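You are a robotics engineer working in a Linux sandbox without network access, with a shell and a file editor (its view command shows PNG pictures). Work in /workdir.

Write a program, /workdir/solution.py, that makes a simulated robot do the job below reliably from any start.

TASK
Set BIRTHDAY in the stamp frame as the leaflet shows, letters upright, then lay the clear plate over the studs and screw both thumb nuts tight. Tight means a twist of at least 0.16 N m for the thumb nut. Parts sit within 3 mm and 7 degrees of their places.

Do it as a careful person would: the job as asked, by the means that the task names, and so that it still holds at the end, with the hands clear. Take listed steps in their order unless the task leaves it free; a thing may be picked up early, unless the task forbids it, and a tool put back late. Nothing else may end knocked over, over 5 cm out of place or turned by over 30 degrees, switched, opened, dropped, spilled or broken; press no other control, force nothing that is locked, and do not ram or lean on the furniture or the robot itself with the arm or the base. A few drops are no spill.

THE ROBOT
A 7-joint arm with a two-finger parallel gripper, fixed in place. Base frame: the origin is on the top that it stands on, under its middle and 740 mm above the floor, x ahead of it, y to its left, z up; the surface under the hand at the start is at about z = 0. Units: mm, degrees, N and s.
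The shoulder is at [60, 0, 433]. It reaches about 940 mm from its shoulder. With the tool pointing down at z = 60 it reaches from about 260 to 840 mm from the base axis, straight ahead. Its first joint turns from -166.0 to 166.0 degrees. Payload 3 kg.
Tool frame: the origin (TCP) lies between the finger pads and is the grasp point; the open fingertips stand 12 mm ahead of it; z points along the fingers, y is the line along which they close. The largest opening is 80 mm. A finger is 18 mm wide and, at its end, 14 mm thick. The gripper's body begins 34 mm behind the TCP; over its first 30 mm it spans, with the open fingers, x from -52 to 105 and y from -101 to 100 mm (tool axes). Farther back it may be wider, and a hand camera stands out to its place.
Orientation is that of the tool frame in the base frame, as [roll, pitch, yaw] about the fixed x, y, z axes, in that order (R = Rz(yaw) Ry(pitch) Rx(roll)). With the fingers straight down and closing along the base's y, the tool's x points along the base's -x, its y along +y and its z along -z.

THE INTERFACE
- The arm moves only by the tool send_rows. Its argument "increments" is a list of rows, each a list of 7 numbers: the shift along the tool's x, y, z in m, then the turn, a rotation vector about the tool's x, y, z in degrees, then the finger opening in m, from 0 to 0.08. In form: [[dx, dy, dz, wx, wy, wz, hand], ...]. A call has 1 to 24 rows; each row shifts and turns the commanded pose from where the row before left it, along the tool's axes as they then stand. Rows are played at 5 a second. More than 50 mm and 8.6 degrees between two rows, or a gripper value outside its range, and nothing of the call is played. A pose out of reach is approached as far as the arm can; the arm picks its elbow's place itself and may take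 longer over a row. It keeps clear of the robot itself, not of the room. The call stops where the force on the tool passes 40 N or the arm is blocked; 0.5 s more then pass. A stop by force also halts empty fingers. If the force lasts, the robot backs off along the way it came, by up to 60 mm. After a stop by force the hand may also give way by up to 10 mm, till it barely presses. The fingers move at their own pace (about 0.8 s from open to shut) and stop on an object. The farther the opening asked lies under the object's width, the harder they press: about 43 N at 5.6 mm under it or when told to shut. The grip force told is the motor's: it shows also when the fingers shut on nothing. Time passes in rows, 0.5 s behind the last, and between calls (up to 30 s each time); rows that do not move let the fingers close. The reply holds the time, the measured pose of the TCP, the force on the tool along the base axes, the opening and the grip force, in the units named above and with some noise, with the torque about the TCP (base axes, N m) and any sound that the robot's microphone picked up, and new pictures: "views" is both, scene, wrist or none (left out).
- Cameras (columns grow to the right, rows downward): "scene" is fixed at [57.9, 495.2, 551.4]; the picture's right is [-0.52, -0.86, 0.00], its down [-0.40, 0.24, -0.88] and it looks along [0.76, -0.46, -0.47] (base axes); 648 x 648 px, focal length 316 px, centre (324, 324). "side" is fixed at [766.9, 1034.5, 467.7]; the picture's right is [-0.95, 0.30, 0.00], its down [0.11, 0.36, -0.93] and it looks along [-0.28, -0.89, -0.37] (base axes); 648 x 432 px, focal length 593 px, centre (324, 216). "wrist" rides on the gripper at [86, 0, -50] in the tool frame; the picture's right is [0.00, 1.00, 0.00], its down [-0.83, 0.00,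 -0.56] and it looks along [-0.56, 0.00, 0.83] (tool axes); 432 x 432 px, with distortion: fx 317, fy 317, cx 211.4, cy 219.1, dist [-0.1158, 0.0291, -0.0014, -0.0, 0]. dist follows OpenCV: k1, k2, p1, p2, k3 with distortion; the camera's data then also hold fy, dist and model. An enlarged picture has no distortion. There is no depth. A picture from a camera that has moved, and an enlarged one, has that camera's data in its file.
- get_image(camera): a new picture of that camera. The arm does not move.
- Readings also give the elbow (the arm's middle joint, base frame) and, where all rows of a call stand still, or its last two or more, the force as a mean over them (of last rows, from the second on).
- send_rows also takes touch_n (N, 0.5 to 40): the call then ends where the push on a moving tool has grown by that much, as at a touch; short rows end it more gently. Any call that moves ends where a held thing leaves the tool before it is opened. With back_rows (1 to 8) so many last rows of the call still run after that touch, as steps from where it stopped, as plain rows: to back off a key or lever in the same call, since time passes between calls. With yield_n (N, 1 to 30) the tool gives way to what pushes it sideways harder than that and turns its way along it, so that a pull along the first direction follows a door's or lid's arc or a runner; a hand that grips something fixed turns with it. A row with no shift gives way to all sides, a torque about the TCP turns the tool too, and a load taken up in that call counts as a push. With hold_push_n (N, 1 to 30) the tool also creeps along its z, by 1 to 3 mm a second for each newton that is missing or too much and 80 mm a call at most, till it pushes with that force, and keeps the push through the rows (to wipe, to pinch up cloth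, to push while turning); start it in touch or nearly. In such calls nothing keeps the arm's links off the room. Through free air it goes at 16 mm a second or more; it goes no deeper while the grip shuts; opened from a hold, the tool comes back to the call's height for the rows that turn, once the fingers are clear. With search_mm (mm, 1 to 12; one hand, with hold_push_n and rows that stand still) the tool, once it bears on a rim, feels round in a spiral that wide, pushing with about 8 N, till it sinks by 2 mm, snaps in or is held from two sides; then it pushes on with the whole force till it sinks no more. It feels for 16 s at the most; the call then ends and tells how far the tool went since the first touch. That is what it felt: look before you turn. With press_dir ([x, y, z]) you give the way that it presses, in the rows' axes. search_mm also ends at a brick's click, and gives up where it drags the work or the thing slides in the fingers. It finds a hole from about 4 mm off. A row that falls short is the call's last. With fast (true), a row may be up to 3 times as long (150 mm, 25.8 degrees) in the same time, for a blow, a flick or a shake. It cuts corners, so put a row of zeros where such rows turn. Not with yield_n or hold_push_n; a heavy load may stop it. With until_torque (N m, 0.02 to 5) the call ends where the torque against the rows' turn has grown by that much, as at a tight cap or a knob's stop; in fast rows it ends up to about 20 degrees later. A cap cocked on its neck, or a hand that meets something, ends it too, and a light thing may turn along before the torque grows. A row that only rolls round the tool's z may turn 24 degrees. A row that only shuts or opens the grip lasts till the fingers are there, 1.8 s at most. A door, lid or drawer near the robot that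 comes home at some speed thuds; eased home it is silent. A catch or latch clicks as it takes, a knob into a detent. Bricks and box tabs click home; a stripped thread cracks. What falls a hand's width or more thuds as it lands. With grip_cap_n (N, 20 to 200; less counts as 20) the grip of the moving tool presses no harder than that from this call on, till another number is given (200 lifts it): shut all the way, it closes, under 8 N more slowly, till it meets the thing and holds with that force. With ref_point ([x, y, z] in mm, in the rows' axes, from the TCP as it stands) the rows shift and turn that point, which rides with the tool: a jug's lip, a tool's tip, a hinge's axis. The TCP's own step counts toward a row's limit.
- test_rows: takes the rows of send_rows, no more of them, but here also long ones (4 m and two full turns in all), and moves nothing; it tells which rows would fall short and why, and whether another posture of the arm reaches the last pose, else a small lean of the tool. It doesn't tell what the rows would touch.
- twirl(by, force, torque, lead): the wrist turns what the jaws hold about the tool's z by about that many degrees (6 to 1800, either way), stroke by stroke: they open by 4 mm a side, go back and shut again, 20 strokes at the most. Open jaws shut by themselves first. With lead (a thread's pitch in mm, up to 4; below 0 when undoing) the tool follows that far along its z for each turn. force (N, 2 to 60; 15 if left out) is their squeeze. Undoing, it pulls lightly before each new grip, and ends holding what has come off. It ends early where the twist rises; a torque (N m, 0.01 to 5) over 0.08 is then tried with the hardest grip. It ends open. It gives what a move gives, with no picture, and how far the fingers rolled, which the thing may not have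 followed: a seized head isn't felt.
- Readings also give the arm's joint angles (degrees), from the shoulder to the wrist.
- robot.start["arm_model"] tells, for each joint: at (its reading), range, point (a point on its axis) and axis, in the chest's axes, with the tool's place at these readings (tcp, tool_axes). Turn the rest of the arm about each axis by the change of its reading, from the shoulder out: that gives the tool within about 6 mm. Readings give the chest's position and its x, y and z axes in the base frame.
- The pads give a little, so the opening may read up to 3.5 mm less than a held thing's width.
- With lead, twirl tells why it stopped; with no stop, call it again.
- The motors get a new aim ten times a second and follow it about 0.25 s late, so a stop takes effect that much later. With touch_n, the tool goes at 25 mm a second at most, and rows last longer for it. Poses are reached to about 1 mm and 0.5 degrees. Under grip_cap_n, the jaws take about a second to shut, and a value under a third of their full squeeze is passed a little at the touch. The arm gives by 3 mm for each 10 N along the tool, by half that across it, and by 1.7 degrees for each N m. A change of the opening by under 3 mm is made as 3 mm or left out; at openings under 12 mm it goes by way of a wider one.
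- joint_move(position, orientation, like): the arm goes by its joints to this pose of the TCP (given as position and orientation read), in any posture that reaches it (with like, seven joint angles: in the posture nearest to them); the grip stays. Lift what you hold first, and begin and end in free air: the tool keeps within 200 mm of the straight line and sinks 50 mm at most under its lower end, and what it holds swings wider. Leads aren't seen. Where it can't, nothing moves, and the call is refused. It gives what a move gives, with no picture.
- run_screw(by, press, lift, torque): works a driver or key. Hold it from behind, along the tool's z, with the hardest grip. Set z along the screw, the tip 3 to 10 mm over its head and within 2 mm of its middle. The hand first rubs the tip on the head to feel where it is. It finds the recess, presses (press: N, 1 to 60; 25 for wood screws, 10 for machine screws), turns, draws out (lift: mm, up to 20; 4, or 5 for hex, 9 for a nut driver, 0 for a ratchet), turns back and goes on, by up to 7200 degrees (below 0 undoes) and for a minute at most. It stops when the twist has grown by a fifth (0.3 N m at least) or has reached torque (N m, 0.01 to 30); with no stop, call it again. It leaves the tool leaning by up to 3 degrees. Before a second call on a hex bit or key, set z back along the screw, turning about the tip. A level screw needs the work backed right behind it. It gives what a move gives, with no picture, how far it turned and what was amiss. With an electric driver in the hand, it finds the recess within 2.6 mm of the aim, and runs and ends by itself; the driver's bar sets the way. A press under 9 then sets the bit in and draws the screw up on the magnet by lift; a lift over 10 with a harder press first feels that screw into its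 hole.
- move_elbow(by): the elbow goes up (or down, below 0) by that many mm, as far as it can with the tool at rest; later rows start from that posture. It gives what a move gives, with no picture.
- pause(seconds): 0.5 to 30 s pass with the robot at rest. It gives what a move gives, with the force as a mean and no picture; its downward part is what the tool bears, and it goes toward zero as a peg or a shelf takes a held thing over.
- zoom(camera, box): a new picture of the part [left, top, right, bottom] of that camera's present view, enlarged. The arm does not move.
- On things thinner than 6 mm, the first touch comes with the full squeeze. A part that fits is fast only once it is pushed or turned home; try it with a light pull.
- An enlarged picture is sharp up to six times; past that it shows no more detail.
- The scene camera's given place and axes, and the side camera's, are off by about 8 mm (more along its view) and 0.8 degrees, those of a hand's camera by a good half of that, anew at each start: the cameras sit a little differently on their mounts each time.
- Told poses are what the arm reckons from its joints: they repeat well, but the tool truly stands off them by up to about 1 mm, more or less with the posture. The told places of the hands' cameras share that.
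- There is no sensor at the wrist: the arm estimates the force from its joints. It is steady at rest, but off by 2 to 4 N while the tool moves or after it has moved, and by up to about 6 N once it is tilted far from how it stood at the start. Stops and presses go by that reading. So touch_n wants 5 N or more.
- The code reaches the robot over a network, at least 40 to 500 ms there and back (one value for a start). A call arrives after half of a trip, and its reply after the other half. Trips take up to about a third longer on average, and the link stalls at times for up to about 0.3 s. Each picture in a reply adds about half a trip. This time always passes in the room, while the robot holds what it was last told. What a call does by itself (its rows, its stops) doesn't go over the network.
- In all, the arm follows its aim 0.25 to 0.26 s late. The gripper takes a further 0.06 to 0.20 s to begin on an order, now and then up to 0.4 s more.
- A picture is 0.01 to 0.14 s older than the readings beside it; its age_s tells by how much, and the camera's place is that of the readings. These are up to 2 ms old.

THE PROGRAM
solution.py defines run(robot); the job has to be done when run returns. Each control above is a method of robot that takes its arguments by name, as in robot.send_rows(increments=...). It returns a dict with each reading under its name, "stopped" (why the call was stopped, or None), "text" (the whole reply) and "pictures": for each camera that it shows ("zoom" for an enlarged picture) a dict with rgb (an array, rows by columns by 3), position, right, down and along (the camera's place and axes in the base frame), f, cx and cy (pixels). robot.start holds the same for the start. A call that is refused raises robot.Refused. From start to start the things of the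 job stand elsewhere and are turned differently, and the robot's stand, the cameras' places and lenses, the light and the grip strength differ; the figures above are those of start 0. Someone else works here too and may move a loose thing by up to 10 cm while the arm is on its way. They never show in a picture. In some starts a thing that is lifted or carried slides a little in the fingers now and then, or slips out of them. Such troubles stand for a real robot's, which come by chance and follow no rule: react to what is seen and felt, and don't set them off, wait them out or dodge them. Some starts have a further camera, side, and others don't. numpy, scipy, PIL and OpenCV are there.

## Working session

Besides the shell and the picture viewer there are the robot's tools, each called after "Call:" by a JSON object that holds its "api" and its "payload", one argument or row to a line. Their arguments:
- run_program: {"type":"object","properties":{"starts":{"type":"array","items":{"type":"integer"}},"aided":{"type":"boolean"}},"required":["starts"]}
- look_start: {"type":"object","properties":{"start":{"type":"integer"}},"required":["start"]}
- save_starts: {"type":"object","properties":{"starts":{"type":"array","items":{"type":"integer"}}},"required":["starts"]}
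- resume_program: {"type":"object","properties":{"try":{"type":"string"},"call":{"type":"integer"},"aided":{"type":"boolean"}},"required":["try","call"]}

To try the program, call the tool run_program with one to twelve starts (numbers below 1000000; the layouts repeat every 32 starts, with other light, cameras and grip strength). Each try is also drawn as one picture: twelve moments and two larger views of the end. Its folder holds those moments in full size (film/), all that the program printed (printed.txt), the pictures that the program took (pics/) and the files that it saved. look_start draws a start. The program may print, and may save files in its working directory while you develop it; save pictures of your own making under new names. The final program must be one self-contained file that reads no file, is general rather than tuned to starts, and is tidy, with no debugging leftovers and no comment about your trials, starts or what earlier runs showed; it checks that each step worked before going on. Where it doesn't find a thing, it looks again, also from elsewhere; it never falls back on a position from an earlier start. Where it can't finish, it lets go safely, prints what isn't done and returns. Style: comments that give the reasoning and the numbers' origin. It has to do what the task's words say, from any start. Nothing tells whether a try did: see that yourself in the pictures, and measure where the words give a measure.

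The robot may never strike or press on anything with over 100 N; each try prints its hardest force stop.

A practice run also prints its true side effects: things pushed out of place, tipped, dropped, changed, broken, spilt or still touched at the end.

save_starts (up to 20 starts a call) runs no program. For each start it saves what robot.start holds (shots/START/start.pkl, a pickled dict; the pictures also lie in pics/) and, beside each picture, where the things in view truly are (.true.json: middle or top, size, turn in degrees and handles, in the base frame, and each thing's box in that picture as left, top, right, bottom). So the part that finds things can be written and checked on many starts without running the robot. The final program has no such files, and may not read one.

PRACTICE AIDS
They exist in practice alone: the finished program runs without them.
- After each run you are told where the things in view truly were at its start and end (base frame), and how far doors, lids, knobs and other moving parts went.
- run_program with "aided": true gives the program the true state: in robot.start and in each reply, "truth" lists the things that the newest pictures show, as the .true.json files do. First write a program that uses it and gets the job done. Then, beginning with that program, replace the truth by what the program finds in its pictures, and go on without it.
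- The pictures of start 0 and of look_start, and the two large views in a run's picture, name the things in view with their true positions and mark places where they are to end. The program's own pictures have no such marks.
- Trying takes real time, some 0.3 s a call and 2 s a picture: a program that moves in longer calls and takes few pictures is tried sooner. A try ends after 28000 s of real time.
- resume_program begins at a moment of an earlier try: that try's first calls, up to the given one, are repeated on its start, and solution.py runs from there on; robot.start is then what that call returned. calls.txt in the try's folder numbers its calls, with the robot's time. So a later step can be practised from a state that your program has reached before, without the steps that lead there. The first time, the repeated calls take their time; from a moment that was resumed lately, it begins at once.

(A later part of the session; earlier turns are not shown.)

```bash
cd /workdir && cat src/c_frame.py src/d_parts.py
```

```text
# ---------------------------------------------------------------- seeing the frame
def socket(frame, k, lift=0.0):
    """The pose of a peg that is `lift` mm over its seat in socket k."""
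    return frame @ pose((SOCKET_X[k], 0, PEG_TOP + lift))


def rectangle_edges(x, width, depth, z=0.0, spacing=2.0, inset=1.8):
    """Points on a level rectangle's sides, with their tangents and outward normals."""
    rows = []
    for side in (-1, 1):
        for t in np.linspace(inset - width / 2, width / 2 - inset, int(width / spacing)):
            rows.append((x + t, side * depth / 2, z, 1, 0, 0, 0, side, 0))
        for t in np.linspace(inset - depth / 2, depth / 2 - inset, int(depth / spacing)):
            rows.append((x + side * width / 2, t, z, 0, 1, 0, side, 0, 0))
    return np.array(rows, float).reshape(-1, 3, 3)


def circle_edges(r, z=0.0, sign=1, x=0.0):
    return np.stack([RING * r + (x, 0, z), np.cross(UP, RING), sign * RING], 1)


RING = np.array([rot('z', a)[:, 0] for a in range(0, 360, 10)])
# The rims are rounded, so that a socket looks 0.1 mm smaller than it is.
SOCKET_EDGES = [rectangle_edges(x, SOCKET_SIZE[0] - 0.1, SOCKET_SIZE[1] - 0.1) for x in SOCKET_X]


def pattern_matches(image, shown, pattern, angles, count):
    """The best matches of a pattern, a function of x and y in cells that is NaN outside it, on a
    map. Returns (correlation, column, row, angle), best first."""
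    shown = shown.astype(np.float32)
    image = (image - np.median(image[shown > 0])) * shown
    paint, reach = pattern
    y, x = np.mgrid[-reach:reach + 1, -reach:reach + 1]
    best, best_angle = np.full(image.shape, -1.0), np.zeros(image.shape)

    def total(values, kernel):
        return cv2.filter2D(values, -1, kernel, borderType=cv2.BORDER_CONSTANT)

    for angle in angles:
        c, s = rot('z', angle)[:2, 0]
        kernel = paint(c * x + s * y, c * y - s * x)
        inside = np.isfinite(kernel).astype(np.float32)
        kernel = np.nan_to_num(kernel - np.nanmean(kernel)).astype(np.float32)
        n = inside.sum()
        spread = np.maximum(total(image ** 2, inside) - total(image, inside) ** 2 / n, 0.002 * n)
        score = total(image, kernel) / np.sqrt(spread * (kernel ** 2).sum()) * shown
        best_angle[score > best] = angle
        best = np.maximum(best, score)
    found = []
    for _ in range(count):
        row, column = np.unravel_index(best.argmax(), best.shape)
        found.append((best[row, column], column, row, best_angle[row, column]))
        cv2.circle(best, (int(column), int(row)), reach, -1, -1)
    return found


def socket_pattern(step):
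    """The row of dark sockets in its wooden bar, from above."""
    def paint(x, y):
        x, y = abs(x) * step, abs(y) * step
        hole = (y < 8.5) & (x < 66) & (abs(x % 17 - 8.5) < 6.5)
        return np.where((x < 78) & (y < 20), -1.0 * hole, np.nan)

    return paint, int(82 / step)


def frame_candidates(view):
    """Places in a wide picture that look like the row of sockets, with their scores."""
    step, half = 2.0, 1000
    image, shown = view.flatten(pose(UP * FRAME_TOP), (half, half), step, np.log(red_image(view) + 12))
    axis = np.arange(-half, half + 1, step)
    x, y = np.meshgrid(axis, axis)
    # Farther than 4 mm a pixel the sockets merge; beyond 1 m they would be out of reach.
    shown &= (np.hypot(x, y) < half) & (np.hypot(np.hypot(x - view.eye[0], y - view.eye[1]), view.eye[2]) < 4 * view.f)
    if shown.sum() < 2000:
        return []
    left, top, width, height = cv2.boundingRect(shown.astype(np.uint8))
    part = np.s_[top:top + height, left:left + width]
    return [(score, flat(axis[left + column], axis[top + row], FRAME_TOP, angle)) for score, column, row, angle
            in pattern_matches(image[part], shown[part], socket_pattern(step), range(0, 180, 4), 3) if score > 0.55]


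def match_sockets(view, guess, slack, turn):
    """Finds the row of sockets within `slack` mm and `turn` degrees of the guess, or None."""
    step = 1.0
    log = np.log(red_image(view) + 12)
    matches = []
    # A camera's told place may be 15 mm off along its view, which changes the row's seen length.
    for farther in (-14, -7, 0, 7, 14):
        level = shifted(guess, farther * unit(guess[:3, 3] - view.eye))
        image, shown = view.flatten(level, (84 + slack, 30 + slack), step, log)
        if shown.mean() < 0.2:
            return None
        score, column, row, angle = pattern_matches(
            image, shown, socket_pattern(step), np.arange(-turn, turn + 1, 1.5), 1)[0]
        matches.append((score, level @ flat((column - image.shape[1] // 2) * step, (row - len(image) // 2) * step, 0, angle)))
    score, T = max(matches, key=lambda match: match[0])
    # A plain dark stripe scores up to 0.65, too; only the sockets ripple with their pitch.
    strip = view.flatten(T, (68, 5), step, log)[0].mean(0)
    strip -= strip.mean()
    ripple = abs(strip @ np.exp(2j * np.pi * np.arange(len(strip)) * step / 17)) ** 2 * 2 / len(strip)
    return T if score > 0.65 and ripple > 0.3 * (strip @ strip) else None


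def numbers_in_front(views, T):
    """The frame's pose, turned so that the printed numbers lie at -y."""
    ink = 0.0
    for view in views:
        image, shown = view.flatten(T, (64, 19), 0.25, np.log(red_image(view) + 12))
        # The numbers stand 11 to 19 mm from the middle; bare wood is even at their size.
        detail = np.maximum(cv2.GaussianBlur(image, (0, 0), 8) - cv2.GaussianBlur(image, (0, 0), 1), 0)
        both = shown[:28] & shown[::-1][:28]
        ink += ((detail[:28] - detail[::-1][:28]) * both).sum()
    return T if ink > 0 else T @ flat(0, 0, 0, 180)


def fit_mount(views, T):
    """Fits the frame's pose and the camera's true mounting to views from several sides.

    Returns the two poses and the mean miss in mm."""
    edges = np.vstack(SOCKET_EDGES)
    images = [red_image(view) for view, _ in views]
    sightings = []
    # Each view first finds the edges by itself, starting from its own match.
    for (view, guess), image in zip(views, images):
        guess, _ = fit_edges(view, image, guess, edges, ALL, (2.0, 1.2, 0.6), True, 0.03)
        ok, found, normal, strength = edge_offsets(view, image, *placed_edges(guess, edges), 0.5, True)
        ok &= strength > 0.03
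        sightings.append((view, edges[ok, 0], found[ok], normal[ok], view.scale(T[:3, 3])))

    def unpack(x):
        return T @ flat(*x[:4]), pose(x[4:7], rotvec(x[7:]))

    def misses(x):
        frame, mount = unpack(x)
        parts = [((view.project(apply(frame, points), view.told @ mount) - found) * normal).sum(1) / scale
                 for view, points, found, normal, scale in sightings]
        # A pose is told to some 0.3 mm, which a view's points share: hence the heavy weight on
        # the frame's known height.
        return np.concatenate(parts + [np.full(60, frame[2, 3] - FRAME_TOP)])

    fit = least_squares(misses, np.zeros(10), loss='soft_l1', f_scale=0.3)
    return (*unpack(fit.x), np.median(abs(fit.fun)))


def refit_frame(view, T, filled, capped, free):
    """Fits the frame to its empty sockets, to the collars that no nut caps, and to those sides of
    its top that stand out against the holder. Returns its pose and the share of the edges met."""
    def shown(edges, covers):
        mask = np.max([view.hidden] + [view.outline(apply(T, body)) for body in covers], 0)
        pixels = view.project(apply(T, edges[:, 0]))
        at = np.clip(np.round(pixels), 0, view.size - 1).astype(int)
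        return edges[view.shows(pixels, 4) & (mask[at[:, 1], at[:, 0]] == 0)]

    sides = rectangle_edges(0, FRAME_SIZE[0] - 0.1, FRAME_SIZE[1] - 0.1, spacing=3.0)
    sides = sides[((apply(inv(T), view.eye) - sides[:, 0]) * sides[:, 2]).sum(1) < 0]
    sides[:, 2] *= -1
    nuts = [NUT * 1.1 + (x, 0, z) for x in capped for z in (NUT_TOP, STUD_TOP + 14)]
    studs = [corners((x - 3, -3, COLLAR_TOP), (x + 3, 3, STUD_TOP + 1)) for x in (-STUD_X, STUD_X)]
    collars = [corners((x - 9, -9, 0), (x + 9, 9, COLLAR_TOP + 1)) for x in (-STUD_X, STUD_X)]
    heads = [HEAD * 1.1 + (SOCKET_X[k], 0, 13) for k in filled]
    edges = np.vstack([shown(np.vstack([sides] + [SOCKET_EDGES[k] for k in range(8) if k not in filled]),
                             nuts + studs + collars + heads),
                       shown(np.vstack([circle_edges(8, COLLAR_TOP, x=x) for x in (-STUD_X, STUD_X)]), nuts + studs)])
    if len(edges) < 20:
        return T, 0.0
    # Sockets and holder are darker than the wood; what the collars mirror may be of any colour.
    if len(filled) < 8:
        return fit_edges(view, red_image(view), T, edges, free, (2.5, 1.2, 0.6), True, 0.01)
    return fit_edges(view, view.colours(), T, edges, free, (1.8, 1.0, 0.6), faint=0.006)


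# ---------------------------------------------------------------- seeing the loose parts
# The origin of a peg, a nut and the plate is the middle of its top face. A peg's y is its letter's up.
HEAD = corners((-8, -11, -12), (8, 11, 0))
STEM = corners((-6, -8, -30), (6, 8, -12))
RUBBER = corners((-4.5, -6.5, -33), (4.5, 6.5, -30))
NUT = np.vstack([RING * r - UP * depth for r, depth in ((12, 0), (12, 10), (7, 14))])
PLATE = corners((-100, -15, -6), (100, 15, 0))
PLATE_HOLE, NUT_BORE, NUT_RIM = 4.0, 3.2, 12.0

# Hue from, hue to and least saturation, with the table balanced to TABLE_COLOUR. The wood of the
# table, rack and board has hues of 27 to 37 degrees at saturations under 0.58.
TABLE_COLOUR = np.array([1.15, 1.0, 0.79])
PAINT = {'B': (351, 369, 0.27), 'I': (10, 23, 0.53), 'R': (37, 65, 0.56), 'T': (85, 140, 0.27),
         'H': (150, 200, 0.25), 'D': (208, 252, 0.2), 'A': (255, 313, 0.17), 'Y': (316, 350, 0.22),
         'nut': (31, 60, 0.62)}
ALIKE = {'R': 'nut', 'nut': 'R'}    # brass and yellow paint
DARK_INK = 'IRY'
# Middle lines of the letters' strokes as x, y pairs, traced from the pegs.
POST = (-3.42, -5, -3.42, 8)
STROKES = {
    'B': (POST, (-3.4, 6.2, 1.2, 6.2, 2.6, 5.7, 3.15, 4.4, 2.6, 2.8, 1, 1.95, -3.4, 1.95),
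          (1, 1.95, 3, 1.2, 3.75, -0.45, 3.1, -2.1, 1.3, -2.7, -3.4, -2.7)),
    'I': ((0, -5, 0, 8),),
    'R': (POST, (-3.4, 6.2, 1.2, 6.2, 2.8, 5.5, 3.4, 3.8, 2.8, 2.1, 1.2, 1.35, -3.4, 1.35), (1.1, 1.2, 4.5, -4.4)),
    'T': ((0, -5, 0, 6), (-3.6, 6.2, 3.6, 6.2)),
    'H': (POST, (3.42, -5, 3.42, 8), (-3.4, 1.9, 3.4, 1.9)),
    'D': (POST, (-3.4, 6.2, 0, 6.2, 2.3, 5.3, 3.5, 3.5, 3.8, 1.75, 3.5, 0, 2.3, -1.8, 0, -2.7, -3.4, -2.7)),
    'A': ((-4.5, -4.7, 0, 7.6, 4.5, -4.7), (-2.5, 0, 2.5, 0)),
    'Y': ((0, -5, 0, 1.4), (-4.3, 8, 0, 1.4, 4.3, 8))}


def ink_depth(letter, x, y):
    """How many mm a point of a peg's top lies inside the ink; below 0 outside it."""
    # Upright strokes are 2.2 mm thick and level ones 1.75.
    p = np.stack([x, y * 1.26], -1)[..., None, :]
    lines = [np.reshape(stroke, (-1, 2)) * (1, 1.26) for stroke in STROKES[letter]]
    a, b = np.vstack([s[:-1] for s in lines]), np.vstack([s[1:] for s in lines])
    t = np.clip(((p - a) * (b - a)).sum(-1) / ((b - a) ** 2).sum(-1), 0, 1)
    depth = np.minimum(1.1 - norm(p - a - t[..., None] * (b - a), axis=-1).min(-1), 5.3 - abs(y - 1.75))
    return np.maximum(depth, np.minimum(4.85 - abs(x), 0.8 - abs(y + 7.35)))    # the underline


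@functools.cache
def ink_edges(letter):
    y, x = np.mgrid[-10:10:0.05, -7:7:0.05]
    outlines, _ = cv2.findContours((ink_depth(letter, x, y) > 0).astype(np.uint8), cv2.RETR_LIST, cv2.CHAIN_APPROX_NONE)
    p = np.vstack([outline[::10, 0] for outline in outlines]) * 0.05 - (7, 10)
    inward = np.stack([ink_depth(letter, *(p + d).T) - ink_depth(letter, *(p - d).T) for d in 0.15 * np.eye(2)], 1)
    straight = norm(inward, axis=1) > 0.27
    outward = np.pad(-unit(inward), ((0, 0), (0, 1)))
    points = np.pad(p, ((0, 0), (0, 1))) + outward * ink_depth(letter, *p.T)[:, None]
    return np.stack([points, np.cross(UP, outward), outward], 1)[straight]


def paint_image(view, letter):
    """Brighter on a peg's paint than on its ink."""
    colours = view.colours()
    return colours.max(2) if letter in DARK_INK else 300 - colours.min(2)


def paint_mask(view, kind):
    hue, saturation, value = cv2.split(cv2.cvtColor(view.colours(), cv2.COLOR_RGB2HSV))
    low, high, least = PAINT[kind]
    return ((wrap(hue, low) < high) & (saturation > least) & (value > 30) & (view.hidden == 0)).astype(np.uint8)


def paint_spots(view, kind, height=20.0, faint=False):
    """Where patches of that paint lie which are about the size of a peg's head or a nut. With
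    `faint` slivers count, too: a peg that stands on its head shows only a rim of its paint."""
    size = max(1, int(3 * view.scale(view.on_level(view.centre, height))))
    mask = cv2.morphologyEx(paint_mask(view, kind), cv2.MORPH_CLOSE, np.ones((size + 1, size + 1), np.uint8))
    size = (size // 3 if faint else size) | 1
    count, labels, stats, middles = cv2.connectedComponentsWithStats(
        cv2.morphologyEx(mask, cv2.MORPH_OPEN, np.ones((size, size), np.uint8)))
    spots = []
    for k in range(1, count):
        point = view.on_level(middles[k], height)
        if (30 if faint else 60) < stats[k, cv2.CC_STAT_AREA] / view.scale(point) ** 2 < 1600:
            spots.append((point, (labels == k).astype(np.uint8)))
    return spots


def read_letter(view, letter, near, slack, tinted=False):
    """The pose of an upright peg with that letter within `slack` mm of `near`, or None. Its paint
    has to match, too, unless it may be tinted by the plate."""
    step = 0.5
    image = paint_image(view, letter)
    level = pose(near)
    face, shown = view.flatten(level, (slack + 13, slack + 13), step, image / 100)
    painted = view.flatten(level, (slack + 13, slack + 13), step, paint_mask(view, letter).astype(np.float32))[0]
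    if not shown.any():
        return None
    y, x = np.mgrid[-10:10.1:0.25, -7:7.1:0.25]
    glyph = np.clip(-2 * ink_depth(letter, x, y), -1, 1)

    def paint(u, v):
        return map_coordinates(glyph, [(v * step + 10) * 4, (u * step + 7) * 4], order=1, cval=np.nan)

    for score, column, row, angle in pattern_matches(face, shown, (paint, int(12.5 / step)), range(0, 360, 8), 2):
        # Glare can bleach the top, but then some side of the head still shows its paint.
        bare = painted[max(row - 30, 0):row + 30, max(column - 30, 0):column + 30].mean() < 0.03
        if score < 0.6 or bare and not tinted:
            continue
        T = level @ flat((column - len(face) // 2) * step, (row - len(face) // 2) * step, 0, angle)
        T, met = fit_edges(view, image, T, ink_edges(letter), UPRIGHT, (1.0, 0.7, 0.5), True, 0.004)
        if met > 0.8:
            return T
    return None


WAYS = np.array([rot('z', a)[:2, 0] for a in np.arange(0, 360, 7.5)])


def extents(pixels):
    """How far a shape reaches in each of 48 ways. That describes its convex outline."""
    return (pixels @ WAYS.T).max(-2)


def triangulate(views, pixels):
    """The point that is nearest to the rays through these pixels."""
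    across = [np.eye(3) - np.outer(ray, ray) for view, at in zip(views, pixels) for ray in [unit(view.rays(at))]]
    return np.linalg.solve(sum(across), sum(A @ view.eye for A, view in zip(across, views)))


def outline_fits(sights, body, orientations):
    """Poses in which a convex body's outline is like the masks' in these views, best first.

    The masks' middles tell where it is, so nothing is assumed about what it rests on."""
    views = [view for view, _ in sights]
    seen = [extents(cv2.convexHull(cv2.findNonZero(mask))[:, 0].astype(float)) + 0.4 for _, mask in sights]
    middle = triangulate(views, [reach @ WAYS / (len(WAYS) / 2) for reach in seen])
    own = body - body.mean(0)

    def misses(points):
        return np.concatenate([(extents(view.project(points)) - reach) / view.scale(middle)
                               for view, reach in zip(views, seen)], -1)

    left = orientations[np.argsort(abs(misses(own @ orientations.transpose(0, 2, 1) + middle)).mean(1))]
    while len(left):
        T = pose(middle, left[0])
        fit = least_squares(lambda x: np.r_[misses(apply(moved(T, x), own)), 0.05 * x], np.zeros(6),
                            loss='soft_l1', f_scale=0.4, max_nfev=15)
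        yield moved(T, fit.x) @ pose(-body.mean(0))
        # Those within 30 degrees of it would end the same.
        left = left[(left[:, :, 2] @ left[0][:, 2] < 0.87) | (abs(left[:, :, 1] @ left[0][:, 1]) < 0.87)]


def peg_edges(view, T, creases=True):
    """The edges of a peg's head and stem that the camera sees. They are rounded, so that those
    between two seen faces, the creases, are less exact than its outline."""
    eye = apply(inv(T), view.eye)
    boxes = [(body.min(0) + 0.05, body.max(0) - 0.05) for body in (HEAD, STEM)]
    rows = []
    for (low, high), other in zip(boxes, boxes[::-1]):
        for along, (i, j) in enumerate(((1, 2), (2, 0), (0, 1))):
            for a, b in itertools.product((-1, 1), repeat=2):
                points = np.tile(low, (8, 1))
                points[:, along] = np.linspace(low[along] + 1.2, high[along] - 1.2, 8)
                points[:, i], points[:, j] = (high if a > 0 else low)[i], (high if b > 0 else low)[j]
                faces = int(a * (eye - points[0])[i] > 0) + int(b * (eye - points[0])[j] > 0)
                if faces == 0 or faces == 2 and not creases:
                    continue
                ray = eye - points + 1e-6
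                ends = np.sort([(other[0] - 0.3 - points) / ray, (other[1] + 0.3 - points) / ray], 0)
                covered = np.maximum(ends[0].max(1), 0) < ends[1].min(1)
                rows += [(p, np.eye(3)[along], np.cross(np.eye(3)[along], eye - p) / 100) for p in points[~covered]]
    return np.array(rows)


def nut_edges(view, T):
    """The rims and sides of the nut's head, boss and bore that the camera sees."""
    eye = apply(inv(T), view.eye)
    near = RING @ eye > 12
    if eye[2] < -5:
        return np.vstack([circle_edges(NUT_RIM, -10), circle_edges(NUT_BORE, -14, -1), circle_edges(7, -14),
                          circle_edges(NUT_RIM)[near]])
    aside = unit(np.cross(UP, eye))
    boss = np.vstack([circle_edges(7, -14)[near], [(7 * side * aside - z * UP, UP, side * aside)
                                                   for side in (-1, 1) for z in np.arange(10.5, 13.6, 0.5)]])
    # The head hides the points whose rays pass its lower face.
    passing = boss[:, 0] + (eye - boss[:, 0]) * (-10 - boss[:, 0, 2:]) / (eye[2] - boss[:, 0, 2:])
    # Seen from less than 12 degrees above, the bore is too thin a slit.
    bore = circle_edges(NUT_BORE, 0, -1)[:len(RING) * (unit(eye)[2] > 0.2)]
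    return np.vstack([circle_edges(NUT_RIM), bore, circle_edges(NUT_RIM, -10)[near], boss[norm(passing[:, :2], axis=1) > 12.5]])


def upright_nut(view, near, slack):
    """The pose of an upright nut within `slack` mm of `near`, or None. It is found by its dark
    bore, since glare can bleach the brass."""
    step = 0.5
    level = pose(near)
    image, shown = view.flatten(level, (slack + 12, slack + 12), step, np.log(red_image(view) + 12))
    if not shown.any():
        return None

    def paint(x, y):
        r = np.hypot(x, y) * step
        return np.where(r < 10, -1.0 * (r < NUT_BORE), np.nan)

    for score, column, row, _ in pattern_matches(image, shown, (paint, int(11 / step)), [0], 3):
        if score > 0.5:
            T = level @ pose(((column - len(image) // 2) * step, (row - len(image) // 2) * step, 0))
            T, met = fit_edges(view, view.colours(), T, nut_edges(view, T), [0, 1, 2], (2.0, 1.2, 0.7), faint=0.008)
            if met > 0.8:
                return T
    return None


def redness(view):
    """The same in light and shade. It is high on the rack and the board, and low on the plate."""
    colours = view.colours()
    return 100 * np.log(colours[..., 0] / colours[..., 1]) + 100


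def slab_edges(view, T, edges, thickness):
    """A slab's outline, from the edges of its top: the sides that face the camera end at their foot."""
    eye, edges = apply(inv(T), view.eye), edges.copy()
    edges[(((eye - edges[:, 0]) * edges[:, 2]).sum(1) > 0) == (eye[2] > 0), 0, 2] = -thickness
    return edges


PLATE_EDGES = np.vstack([rectangle_edges(0, 200, 30, spacing=2.5)]
                        + [circle_edges(PLATE_HOLE, 0, -1, x)[::2] for x in (-STUD_X, STUD_X)])


def fit_plate(views, guesses, free, reaches):
    """The best fit of the plate's outline from these first guesses, and the share of it that is met."""
    images = [redness(view) for view in views]

    def fit(T):
        for reach in reaches:
            T, met = fit_views([(view, image, slab_edges(view, T, PLATE_EDGES, 6)) for view, image in zip(views, images)],
                               T, free, (reach,), True, 0.003)
        return T, met

    return max(map(fit, guesses), key=lambda answer: answer[1])


def lengthwise(T, most, step):
    """Guesses along the plate's length, which only its ends and holes tell."""
    return [T @ pose((x, 0, 0)) for x in sorted(range(-most, most + 1, step), key=abs)]


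def match_plate(view, near, slack, least):
    """The rough pose of the plate, lying level within `slack` mm of the point `near`, or None."""
    step, rim = 2.0, 10.0
    image, shown = view.flatten(pose(near - 3 * UP), (slack + 115, slack + 115), step, -redness(view) / 100)
    if not shown.any():
        return None

    def paint(x, y):
        out = np.maximum(abs(x) * step - 100, abs(y) * step - 15)
        return np.where(out < rim, 1.0 * (out < 0), np.nan)

    score, column, row, angle = pattern_matches(image, shown, (paint, int(115 / step)), range(0, 180, 3), 1)[0]
    return pose(near) @ flat((column - len(image) // 2) * step, (row - len(image) // 2) * step, 0, angle) if score > least else None


def locate_plate(views, near, tops):
    """The plate's pose from views from several sides, or None. `tops` are the heights at which it
    can lie level."""
    matches = {view: T for view in views for T in [match_plate(view, near, 60, 0.3)] if T is not None}
    guesses = list(matches.values())
    if len(matches) > 1:
        first = guesses[0][:3, 0]
        a, b = (triangulate(matches, [view.project(apply(T, (x * np.sign(T[:3, 0] @ first), 0, 0))) for view, T in matches.items()])
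                for x in (-100, 100))
        along, across = unit(b - a), unit(np.cross(UP, b - a))
        guesses.append(pose((a + b) / 2, np.column_stack([along, across, np.cross(along, across)])))
    if not guesses:
        return None
    # Its outline tells its place to 1 mm and its slope to half a degree, but its roll about its
    # length only to 10 degrees. So it counts as level wherever its height allows that.
    unrolled = [0, 1, 2, 4, 5]
    T, _ = fit_plate(views, guesses, unrolled, (12.0, 8.0, 4.0, 2.0))
    T, _ = fit_plate(views, lengthwise(T, 48, 8), unrolled, (5.0, 2.5, 1.5))
    top = min(tops, key=lambda z: abs(z - T[2, 3]))
    if abs(T[2, 3] - top) < 2.5 and abs(T[2, 0]) < 0.02:
        T, _ = fit_plate(views, [flat(*T[:2, 3], top, yaw_of(T))], LEVEL, (2.5, 1.5))
    else:
        rolled = [T @ pose(-3 * UP, rot('x', roll)) @ pose(3 * UP) for roll in (0, -20, 20, -50, 50, 90)]
        T, _ = fit_plate(views, rolled, ALL, (6.0, 3.0, 1.5))
    # From this far the views disagree by a millimetre, so each one judges the fit by itself.
    met = np.mean([fit_plate([view], [T], [0, 1, 2, 5], (2.5, 1.2))[1] for view in views])
    dbg('   plate', T[:3, 3], 'yaw %.1f tilt %.1f met %.2f' % (yaw_of(T), tilt_of(T), met), len(matches))
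    return T if met > 0.45 else None
```

```bash
cd /workdir && cat src/e_room.py src/f_kinds.py
```

```text
# ---------------------------------------------------------------- what the hand must keep clear of
RACK_SIZE, BOARD_SIZE = (210.0, 112.0, 18.0), (360.0, 75.0, 9.0)
RAIL_TOP = 18.0     # the plate comes on two rails on the board
LEAFLET_WIDTH, LEAFLET_DEPTH, LEAFLET_HEIGHT = 420.0, 193.0, 265.0


def box(T, low, high):
    """A box as its middle's pose and its half sizes."""
    low, high = np.array(low, float), np.array(high, float)
    return T @ pose((low + high) / 2), (high - low) / 2


def block(T, width, depth, height):
    return box(T, (-width / 2, -depth / 2, 0), (width / 2, depth / 2, height))


def outside(points, half):
    """Distance from a box, for points in its axes; below 0 inside it."""
    d = abs(points) - half
    return norm(np.maximum(d, 0), axis=-1) + np.minimum(d.max(-1), 0)


def edge_points(T, half):
    rows = []
    for along in range(3):
        t = np.linspace(-1, 1, int(half[along] / 2) + 2)
        for a, b in itertools.product((-1, 1), repeat=2):
            rows.append(np.roll(np.stack(np.broadcast_arrays(t, a, b), 1), along, 1) * half)
    return apply(T, np.vstack(rows))


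@functools.cache
def hand_boxes(gap):
    """Low and high corners of the hand's parts in the tool's axes, the fingertips first."""
    y = gap / 2
    fingers = [((-9, y, -6), (9, y + 14, 12)), ((-10, y + 4, -14), (10, y + 20, -6)), ((-11, y + 6, -36), (11, y + 26, -14))]
    boxes = [b for low, high in fingers for b in ((low, high), ((low[0], -high[1], low[2]), (high[0], -low[1], high[2])))]
    boxes += [((-30, -101, -105), (30, 101, -35)), ((-52, -26, -100), (-29, 26, -42)),
              ((68, -16, -85), (105, 16, -42)), ((30, -20, -110), (80, 20, -62))]
    return np.array(boxes, float)


class Room:
    """Named groups of boxes."""

    def __init__(self):
        self.things = {}
        self.put('table', [block(pose(-50 * UP), 4000, 4000, 50)], edges=False)
        # The robot's stand; a mast rises from one of its rear corners.
        self.put('stand', [box(np.eye(4), (-200, -122, 0), (145, 225, 100)), block(pose((-155, 180, 100)), 70, 70, 700)])

    def put(self, name, boxes, edges=True):
        points = np.vstack([edge_points(*b) for b in boxes]) if edges and boxes else np.zeros((0, 3))
        self.things[name] = (boxes, points)
        self.cache = {}

    def shrunk(self, by):
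        """The room with the sides of all things drawn in by that many mm."""
        room = Room()
        for name, (boxes, points) in self.things.items():
            room.put(name, [(T, np.maximum(half - (by, by, 0), 1)) for T, half in boxes], len(points) > 0)
        return room

    def without(self, names):
        names = frozenset(names)
        if names not in self.cache:
            things = [thing for name, thing in self.things.items() if name not in names]
            boxes = [b for thing in things for b in thing[0]]
            self.cache[names] = (np.array([inv(T) for T, _ in boxes]), np.array([half for _, half in boxes]),
                                 np.vstack([thing[1] for thing in things]))
        return self.cache[names]

    def distance(self, points, but=()):
        """Each point's distance from the nearest thing."""
        into, halves, _ = self.without(but)
        return outside(np.atleast_2d(points) @ into[:, :3, :3].transpose(0, 2, 1) + into[:, None, :3, 3], halves[:, None]).min(0)

    def away(self, point, *names):
        """The point's distance from the nearest of these things."""
        return min((outside(apply(inv(T), point), half) for name in names for T, half in self.things.get(name, ([],))[0]),
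                   default=np.inf)

    def clearance(self, T, gap, but=(), load=None):
        """The least distance from the hand, the wrist and the points of a load to any thing."""
        boxes = hand_boxes(round(gap))
        own = np.vstack([corners(*b) for b in boxes] + ([] if load is None else [load]))
        wrist = wrist_of(T)
        # The wrist and the forearm, which runs from it to above the shoulder, count as balls.
        balls = np.vstack([apply(T, [(0, 0, -140), (0, 0, -200), (0, 0, -250)]), wrist,
                           wrist + 110 * unit(SHOULDER + 250 * UP - wrist)])
        least = (self.distance(np.vstack([apply(T, own), balls]), but)
                 - np.r_[np.zeros(len(own)), 58, 58, 58, 70, 62]).min()
        points = (self.without(but)[2] - T[:3, 3]) @ T[:3, :3]
        points = points[(abs(points + (-25, 0, 50)) < (110, 130, 95)).all(1)]
        if len(points):
            least = min(least, outside(points[:, None] - boxes.mean(1), (boxes[:, 1] - boxes[:, 0]) / 2).min())
        return least

    def route(self, A, B, gap, load=None):
        """Poses from A to B: up, across at the least height that clears everything, and down."""
        routes = []
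        # A low way keeps a fall short. Loose parts may be where they weren't seen, but stand no
        # more than 40 mm high.
        own = np.vstack([corners(*b) for b in hand_boxes(round(gap))] + ([] if load is None else [load]))
        lowest = 48 - min((own @ T[2, :3]).min() for T in (A, B))
        for height in (lowest, lowest + 25, lowest + 55, 180, 250, 330, 400):
            a, b = (reachable(at_height(T, max(T[2, 3], height))) for T in (A, B))
            across = sweep(a, b)
            poses = [T for P, Q in zip([a] + across, across) for T in line(P, Q, 25, 10)]
            clear = min(self.clearance(T, gap, load=load) for T in poses)
            up, down = (line(P, Q, 30) if norm(P - Q) > 1 else [] for P, Q in ((A, a), (b, B)))
            routes.append((clear, up + across + down))
            if clear > min(12, self.clearance(a, gap, load=load) - 1, self.clearance(b, gap, load=load) - 1):
                return routes[-1][1]
        clear, poses = max(routes, key=lambda r: r[0])
        if clear < 0:
            raise Trouble('there is no clear way for the hand')
        return poses

    def floors(self, point, slack):
        """The heights that a thing near this point may rest at."""
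        heights = [0.0]
        for name in ('board', 'rack', 'frame'):
            for T, half in self.things.get(name, ([], None))[0][:1]:
                away = outside(apply(inv(T), point)[:2], half[:2])
                if away < slack:
                    heights = ([] if away < -slack else heights) + [T[2, 3] + half[2]]
        return heights


class Plan:
    """The survey's pictures laid over one another, as seen from above, in the frame's axes."""
    STEP, HALF = 2.0, (460, 380)

    def __init__(self, views, frame):
        self.views = views
        self.origin = frame @ pose((-110, 0, -frame[2, 3]))

    def layers(self, z, feature):
        layers = [view.flatten(shifted(self.origin, z * UP), self.HALF, self.STEP, feature(view.colours()))
                  for view in self.views]
        return np.ma.array([image for image, _ in layers], mask=[~shown for _, shown in layers])

    def place(self, column, row, angle=0.0):
        return self.origin @ flat(column * self.STEP - self.HALF[0], row * self.STEP - self.HALF[1], 0, angle)

    def points(self, columns, rows):
        return apply(self.origin, np.column_stack([columns * self.STEP - self.HALF[0], rows * self.STEP - self.HALF[1], 0 * rows]))

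    def find(self, z, feature, pattern):
        image = np.ma.median(self.layers(z, feature), 0)
        score, *place = pattern_matches(image.filled(0).astype(np.float32) * 4, ~np.ma.getmaskarray(image),
                                        pattern, np.arange(-9, 9.1, 1), 1)[0]
        dbg('   plan', round(score, 2))
        return self.place(*place) if score > 0.4 else None

    def wooden(self, size):
        """The rack or the board: their wood is redder than the table's. Only the rim counts, since
        things lie on them."""
        def paint(x, y):
            out = np.maximum(abs(x) * self.STEP - size[0] / 2, abs(y) * self.STEP - size[1] / 2)
            return np.where(abs(out) < 12, 1.0 * (out < 0), np.nan)

        T = self.find(size[2], lambda c: np.clip(np.log(c[..., 0] / c[..., 1]), 0.14, 0.34),
                      (paint, int((np.hypot(*size[:2]) / 2 + 17) / self.STEP)))
        if T is None:
            return None
        # Its sides look like its top, which puts that match up to 7 mm off; the outline is exact.
        top, rim = shifted(T, size[2] * UP), rectangle_edges(0, *size[:2], spacing=4.0, inset=5.0)
        sights = [(view, 200 - redness(view), slab_edges(view, top, rim, size[2])) for view in self.views]
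        return at_height(fit_views(sights, top, LEVEL, (8.0, 4.0, 2.0), True, 0.003)[0], 0)

    def leaflet(self):
        """The middle of the leaflet's foot: its paper is bluer than the table."""
        def paint(x, y):
            x, y = abs(x) * self.STEP - LEAFLET_WIDTH / 2, y * self.STEP
            return np.where((x < 30) & (y > -12) & (y < 24), 1.0 * ((x < 0) & (y > 0)), np.nan)

        return self.find(0, lambda c: np.clip(np.log(c[..., 2] / c[..., 1]), -0.24, -0.08),
                         (paint, int((LEAFLET_WIDTH / 2 + 32) / self.STEP)))

    def bare(self):
        """Where at least one picture shows bare table, and where any shows anything."""
        def like_table(colours):
            hue, saturation, _ = cv2.split(cv2.cvtColor(colours, cv2.COLOR_RGB2HSV))
            return ((hue > 26) & (hue < 65) & (saturation > 0.15) & (saturation < 0.44)).astype(np.float32)

        layers = self.layers(0, like_table)
        return layers.max(0).filled(0) > 0.5, layers.count(0) > 0


# ---------------------------------------------------------------- the parts and their grasps
# `tool` is in the part's axes. A rough grasp isn't square to the part, which may turn in it.
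Grasp = collections.namedtuple('Grasp', 'cost tool width rough', defaults=[False])


def grasp(cost, width, centre, yaw, pitch, depth, aside=0.0):
    """The grasp that has the point `centre` between the pads, `depth` mm ahead of the TCP."""
    axes = hand(yaw, pitch)
    return Grasp(cost, pose(np.array(centre) - axes @ (aside, 0, depth), axes), width)


def on_floor(view, T, height, slack):
    """A picture tells a thing's direction better than its distance. So a thing that is seen at
    about this height is slid along its ray onto it; otherwise the answer is None."""
    if T is None or abs(T[2, 3] - height) > slack:
        return None
    return pose(view.on_level(view.project(T[:3, 3]), height), T[:3, :3])


def best_slide(view, axes, marks):
    """Tries all slides of up to 8 mm and pivots of up to 24 degrees in the plane y = 0 of `axes`,
    and returns the one, as for moved(), that puts the marks' edges on steps in their pictures.
    The camera itself may be up to 1.5 mm off sideways."""
    asides = np.arange(-1.5, 1.6, 0.5)
    slides = np.array(list(itertools.product(np.arange(-8, 8.1, 0.25), np.arange(-6, 6.1, 1.5), range(-24, 25, 2))))
    x, z, c, s = slides[:, :1], slides[:, 1:2], np.cos(np.radians(slides[:, 2:])), np.sin(np.radians(slides[:, 2:]))
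    scale = view.scale(axes[:3, 3])
    # Of two like fits, the one nearer to no slide wins.
    score = -0.02 * np.sqrt(norm(slides / (2, 3, 6), axis=1)) - 0.02 * abs(asides[:, None])
    sideways = view.project(apply(axes, (0, 1, 0))) - view.project(axes[:3, 3])
    for image, edges, signed in marks:
        points, tangents, outward = placed_edges(axes, edges)
        at = view.project(points)
        shown = view.shows(at)
        normal = unit(view.project(points + 0.1 * tangents) - at)[:, ::-1] * (1, -1)
        normal *= np.sign(((view.project(points + 0.1 * outward) - at) * normal).sum(1))[:, None]
        p = edges[shown, 0]
        slid = np.stack(np.broadcast_arrays(c * p[:, 0] + s * p[:, 2] + x, p[:, 1], c * p[:, 2] - s * p[:, 0] + z), -1)
        projected = view.project(apply(axes, slid))
        log = cv2.GaussianBlur(np.log(image + 12), (0, 0), 0.2 * scale).reshape(*image.shape[:2], -1)
        gradients = np.gradient(log, axis=(1, 0))
        for row, y in zip(score, asides):
            pixels = np.clip(np.round(projected + y * sideways), 0, view.size - 1).astype(int)
            slope = sum(gradients[k][pixels[..., 1], pixels[..., 0]] * normal[shown, k, None] for k in (0, 1))
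            # A step of 15 % in a colour counts nearly in full, and a stronger one no more.
            row += np.tanh((slope[..., 0] if signed else norm(slope, axis=2)) * scale / 0.25).mean(1)
    y, best = np.unravel_index(score.argmax(), score.shape)
    x, z, pivot = slides[best]
    return np.array([x, asides[y], z, 0, pivot, 0])


class Part:
    """A loose thing. T is its pose as last seen, or None, and `last` where its middle was last known.
    In the hand, `grip` is its grasp and `held` its pose in the tool's axes."""
    turns = (0,)                # the turns about its axis that leave it the same
    # The ways to set it down, as an axis to tip it about and angles. It rests at the first angle,
    # and settles there when it is let go at another: one grasp can't turn it by over 85 degrees.
    stands, lies = [('y', 0)], []
    perches = ()                # the heights that it may come to rest at when it falls on the frame
    squeeze = 25.0
    hover = 55.0                # from this high over its grasp the camera has all of it in view
    steady = 4.0                # a pivot in the fingers under this many degrees is not told from none

    def __init__(self, name, paint=None):
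        self.name, self.paint = name, paint
        self.T = self.held = self.last = self.grip = None
        self.upset = False      # whether it lay or leaned when it was last seen
        self.riders = {}        # the parts that are mounted on it, and their poses in its axes
        self.failed = []        # the tool poses at which a grasp of it failed

    @property
    def points(self):
        return np.vstack(self.bodies)

    @property
    def middle(self):
        return self.points.mean(0)

    def boxes(self, T):
        return [box(T, body.min(0), body.max(0)) for body in self.bodies] \
            + [b for part, own in self.riders.items() for b in part.boxes(T @ own)]

    def outline(self, T):
        return np.vstack([edge_points(*b) for b in self.boxes(T)])

    def floor(self, T):
        return apply(T, self.points)[:, 2].min()

    def standing(self, axes, at):
        """The pose with these axes in which it rests on the table round that point."""
        return pose((*(at - axes @ self.middle)[:2], -(self.points @ axes[2]).min()), axes)

    def rough_grasps(self):
        """Grasps of its head from all sides as it lies, with the fingers closing level."""
        centre, grasps = apply(self.T, self.bodies[0].mean(0)), []
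        for yaw, pitch, (depth, extra) in itertools.product(range(0, 360, 15), range(-50, 51, 10), ((8, 0), (11, 0.7), (14, 2.0))):
            tool = inv(self.T) @ grasp(0, 0, centre, yaw, pitch, depth).tool
            across = apply(inv(tool), self.points)[:, 1]
            width = np.ptp(across)
            grasps.append(Grasp(extra + width / 30, tool @ pose((0, across.min() + width / 2, 0)), width, True))
        return grasps

    def spot(self, view, point):
        """The patch of its paint that is nearest to the point, or None."""
        for faint in (False, True):
            spots = [(norm(view.project(p) - view.project(point)) / view.scale(point), mask)
                     for p, mask in paint_spots(view, self.paint, point[2], faint)]
            away, mask = min(spots, key=lambda s: s[0], default=(99, None))
            if away < 28:
                return mask
        return None

    def paint_share(self, view, mask, T):
        """How much of the mask lies on its painted body."""
        return (mask & view.outline(apply(T, self.painted))).sum() / mask.sum()

    def as_known(self, view):
        """Its pose if it still is about where it was seen, else None."""
        if not self.upset:
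            return self.upright(view, self.last, self.floor(self.T))
        # One picture can't better the three that were used for a part that lies or leans.
        mask = self.spot(view, apply(self.T, self.painted.mean(0)))
        return self.T if mask is not None and self.paint_share(view, mask, self.T) > 0.7 else None

    def settled(self, T, axes=None):
        """The pose, turned about its head to these axes, or else into the nearest way of resting on a
        level top. It is kept from reaching into the table."""
        if axes is None:
            ups = [(rot(axis, angle) @ rot('z', turn))[2] for axis, angle, *_ in self.lies + [('y', 0), ('y', 180)]
                   for turn in self.turns]
            up = T[:3, :3] @ max(ups, key=lambda up: up @ T[2, :3])
            axes = rotvec(unit(np.cross(up, UP)) * np.degrees(np.arccos(min(up[2], 1)))) @ T[:3, :3]
        head = self.bodies[0].mean(0)
        T = pose(apply(T, head), axes) @ pose(-head)
        return shifted(T, max(-self.floor(T), 0) * UP)

    def fallen(self, sights):
        """Its pose from views and their masks, when it isn't upright, and a score of up to 1.
        The paint's outline gives some likely poses; the edges tell them apart."""
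        orientations = np.array([rot('z', yaw) @ rot('y', tilt) @ rot('z', roll) for yaw in range(0, 360, 15)
                                 for tilt in range(20, 181, 20) for roll in self.rolls])
        images, fits = [view.colours() for view, _ in sights], []
        guesses = list(itertools.islice(outline_fits(sights, self.painted, orientations), 8))
        # Shade and glare spoil the outline, but most parts end up flat on something. On its head a
        # part shows least of its paint.
        on_head = [self.settled(guesses[0], rot('z', roll) @ rot('x', 180)) for roll in self.rolls]
        for T in guesses + [self.settled(T) for T in guesses] + on_head:
            for reaches in ((2.5, 1.5), (1.2, 0.8)):
                T, met = fit_views([(view, image, self.all_edges(view, T)) for (view, _), image in zip(sights, images)],
                                   T, ALL, reaches, faint=0.008)
            if self.floor(T) > -3:
                fits.append((met * np.mean([self.paint_share(*sight, T) for sight in sights]), T))
        dbg('   fits', self.name, [(float(round(s, 2)), round(np.degrees(np.arccos(T[2, 2])))) for s, T in fits])
        score, T = max(fits, key=lambda fit: fit[0], default=(0, None))
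        return T, score

    def fit_held(self, view, tool, held):
        """Its pose in the fingers, and the share of its edges met. The pads leave it free to
        slide and to pivot between them."""
        T = tool @ held
        middle = apply(T, self.bodies[0].mean(0))
        ray = unit(middle - view.eye)
        across = unit(np.cross(tool[:3, 1], ray))
        # In these axes z is the ray, along which the picture tells least.
        axes = pose(middle, np.column_stack([across, np.cross(ray, across), ray]))
        own = inv(axes) @ T
        slide = best_slide(view, axes, [(image, np.stack(placed_edges(own, edges), 1), signed)
                                        for image, edges, signed in self.marks(view, T)])
        axes = moved(axes, slide)
        edges = np.stack(placed_edges(own, self.edges(view, axes @ own)), 1)
        axes, _ = fit_edges(view, view.colours(), axes, edges, [0, 1], (0.8,), faint=0.004)
        axes, met = fit_edges(view, view.colours(), axes, edges, [0, 1, 2, 4], (0.5, 0.4), faint=0.004)
        return inv(tool) @ axes @ own, met

    def marks(self, view, T):
        """What it is known by: pictures, each with edges and whether their sign counts."""
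        return [(view.colours(), self.edges(view, T), False)]


class Peg(Part):
    bodies = (HEAD, STEM, RUBBER)
    painted, rolls, all_edges = HEAD, range(0, 180, 30), staticmethod(peg_edges)
    # It lies on its head's edge and its stem's end.
    lies = [('y', 84, 98), ('y', -84, -98), ('x', 81, 95), ('x', -81, -95)]
    perches = (8, 15, 22)       # in a socket, seated or stuck
    reach = 36.0                # how much is enlarged round it
    # The fingers are 18 mm wide and the sockets 17 apart, so a grasp off the head's middle clears
    # the neighbour. Only a peg that has fallen over is taken by its stem.
    grasps = [grasp(cost + extra, width, (0, 0, -6), yaw, pitch, depth, aside)
              for yaw, width, cost in ((0, 22, 0), (180, 22, 0), (90, 16, 0.3), (270, 16, 0.3))
              for pitch in (*range(-110, 111, 10), -35, 35)
              for depth, aside, extra in ((8, 0, 0), (8, 2.5, 0.1), (8, -2.5, 0.1), (11, 0, 0.7),
                                          (11, 3, 0.9), (11, -3, 0.9), (14, 0, 2.0))] \
        + [grasp(1.0 + extra, width, (0, 0, -24), yaw, pitch, depth)
           for yaw, width in ((0, 16), (180, 16), (90, 12), (270, 12))
           for pitch in range(80, 281, 10) for depth, extra in ((8, 0), (11, 0.7), (14, 2.0))]

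    def __init__(self, letter):
        super().__init__('peg ' + letter, letter)

    def upright(self, view, point, floor):
        near = view.on_level(view.project(point), floor + PEG_HEIGHT)
        return on_floor(view, read_letter(view, self.paint, near, 16), floor + PEG_HEIGHT, 5)

    def edges(self, view, T):
        return np.vstack([peg_edges(view, T, creases=False)] + [edges for _, edges, _ in self.marks(view, T)[1:]])

    def marks(self, view, T):
        ink = [(paint_image(view, self.paint), ink_edges(self.paint)[::2], True)]
        # Of a peg that lay, it isn't known which way round the letter stands.
        readable = not self.upset and bool(apply(inv(T), view.eye)[2] > 20)
        return [(view.colours(), peg_edges(view, T), False)] + ink * readable


class Nut(Part):
    bodies = (corners((-11, -11, -10), (11, 11, 0)), corners((-6, -6, -14), (6, 6, -10)))
    turns = range(0, 360, 15)
    painted, rolls, all_edges = NUT, [0], staticmethod(nut_edges)
    stands, lies = [('y', 0, -15, 15)], [('y', 90, 80, 105)]
    perches = (47, 53)          # on the plate, or on a stud's tip
    reach = 30.0
    grasps = [grasp(extra, 23, (0, 0, -5), 0, pitch, depth) for pitch in range(-180, 180, 5)
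              for depth, extra in ((6, 0), (9, 0.5), (12, 1.5), (14, 2.5))]

    @property
    def points(self):
        return NUT

    def boxes(self, T):
        return [box(T @ flat(0, 0, 0, yaw), (-11.3, -5, -12), (11.3, 5, 0)) for yaw in range(0, 180, 45)]

    def upright(self, view, point, floor):
        near = view.on_level(view.project(point), floor + 14)
        return on_floor(view, upright_nut(view, near, 14), floor + 14, 4.5)

    def fallen(self, sights):
        T, score = super().fallen(sights)
        # Its x is turned to point up the slope, so that one of its grasps closes level.
        return T if T is None else T @ flat(0, 0, 0, np.degrees(np.arctan2(T[2, 1], T[2, 0]))), score

    def edges(self, view, T):
        return nut_edges(view, T)


class Plate(Part):
    bodies = (PLATE,)
    turns = (0, 180)
    perches = (41, 48, 55)      # over both studs, over one, or on their tips
    reach = 120.0
    squeeze = 30.0
    hover = 145.0
    steady = 1.5
    # Gripped 35 mm off its middle, one of its holes lies in the camera's view.
    grasps = [grasp(abs(x + 35) / 40 + extra, 30, (x, 0, -3), 0, pitch, depth) for x in range(-85, 86, 10)
              for pitch in range(-25, 41, 5) for depth, extra in ((6, 0), (8, 0.3), (10, 0.8))]

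    def fit_held(self, view, tool, held):
        T, met = fit_plate([view], lengthwise(tool @ held, 8, 4), ALL, (3.0, 1.5, 0.8))
        return inv(tool) @ T, met

    def as_known(self, view):
        T, met = fit_plate([view], lengthwise(self.T, 48, 8), LEVEL, (4.0, 2.0, 1.0))
        dbg('   plate as known', T[:3, 3] - self.T[:3, 3], 'met %.2f' % met)
        return T if met > 0.45 else None


class Frame(Part):
    bodies = (corners((-105, -22, -16.5), (105, 22, 0)),
              *(corners((x - r, -r, 0), (x + r, r, top)) for x in (-STUD_X, STUD_X)
                for r, top in ((7.5, COLLAR_TOP), (3, STUD_TOP))))
    middle = np.zeros(3)
    squeeze = 40.0
    hover = 110.0

    @property
    def clamped(self):
        return any(isinstance(part, Plate) for part in self.riders)

    @property
    def points(self):
        """It stands on its pegs' tips once the plate keeps them from being pushed up."""
        return np.vstack([*self.bodies] + [RUBBER + PEG_TOP * UP] * self.clamped)

    @property
    def grasps(self):
        """By its sides near the middle, where it hangs level. Only 6.5 mm of them stand out of the
        holder. Grasps are left out in which the hand would meet what is on the frame."""
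        room = Room()
        room.put(self.name, self.boxes(np.eye(4)))
        grasps = [grasp(abs(x) / 25 + extra, 44, (x, 0, 9 * np.sin(np.radians(pitch)) - depth), yaw, pitch, 12)
                  for x in range(-30, 31, 10) for yaw in (0, 180) for pitch in range(0, 21, 5)
                  for depth, extra in ((11, 0), (5.3, 0.3))]
        return [grip for grip in grasps if room.clearance(grip.tool, 56, ('table', 'stand')) > 3]
```

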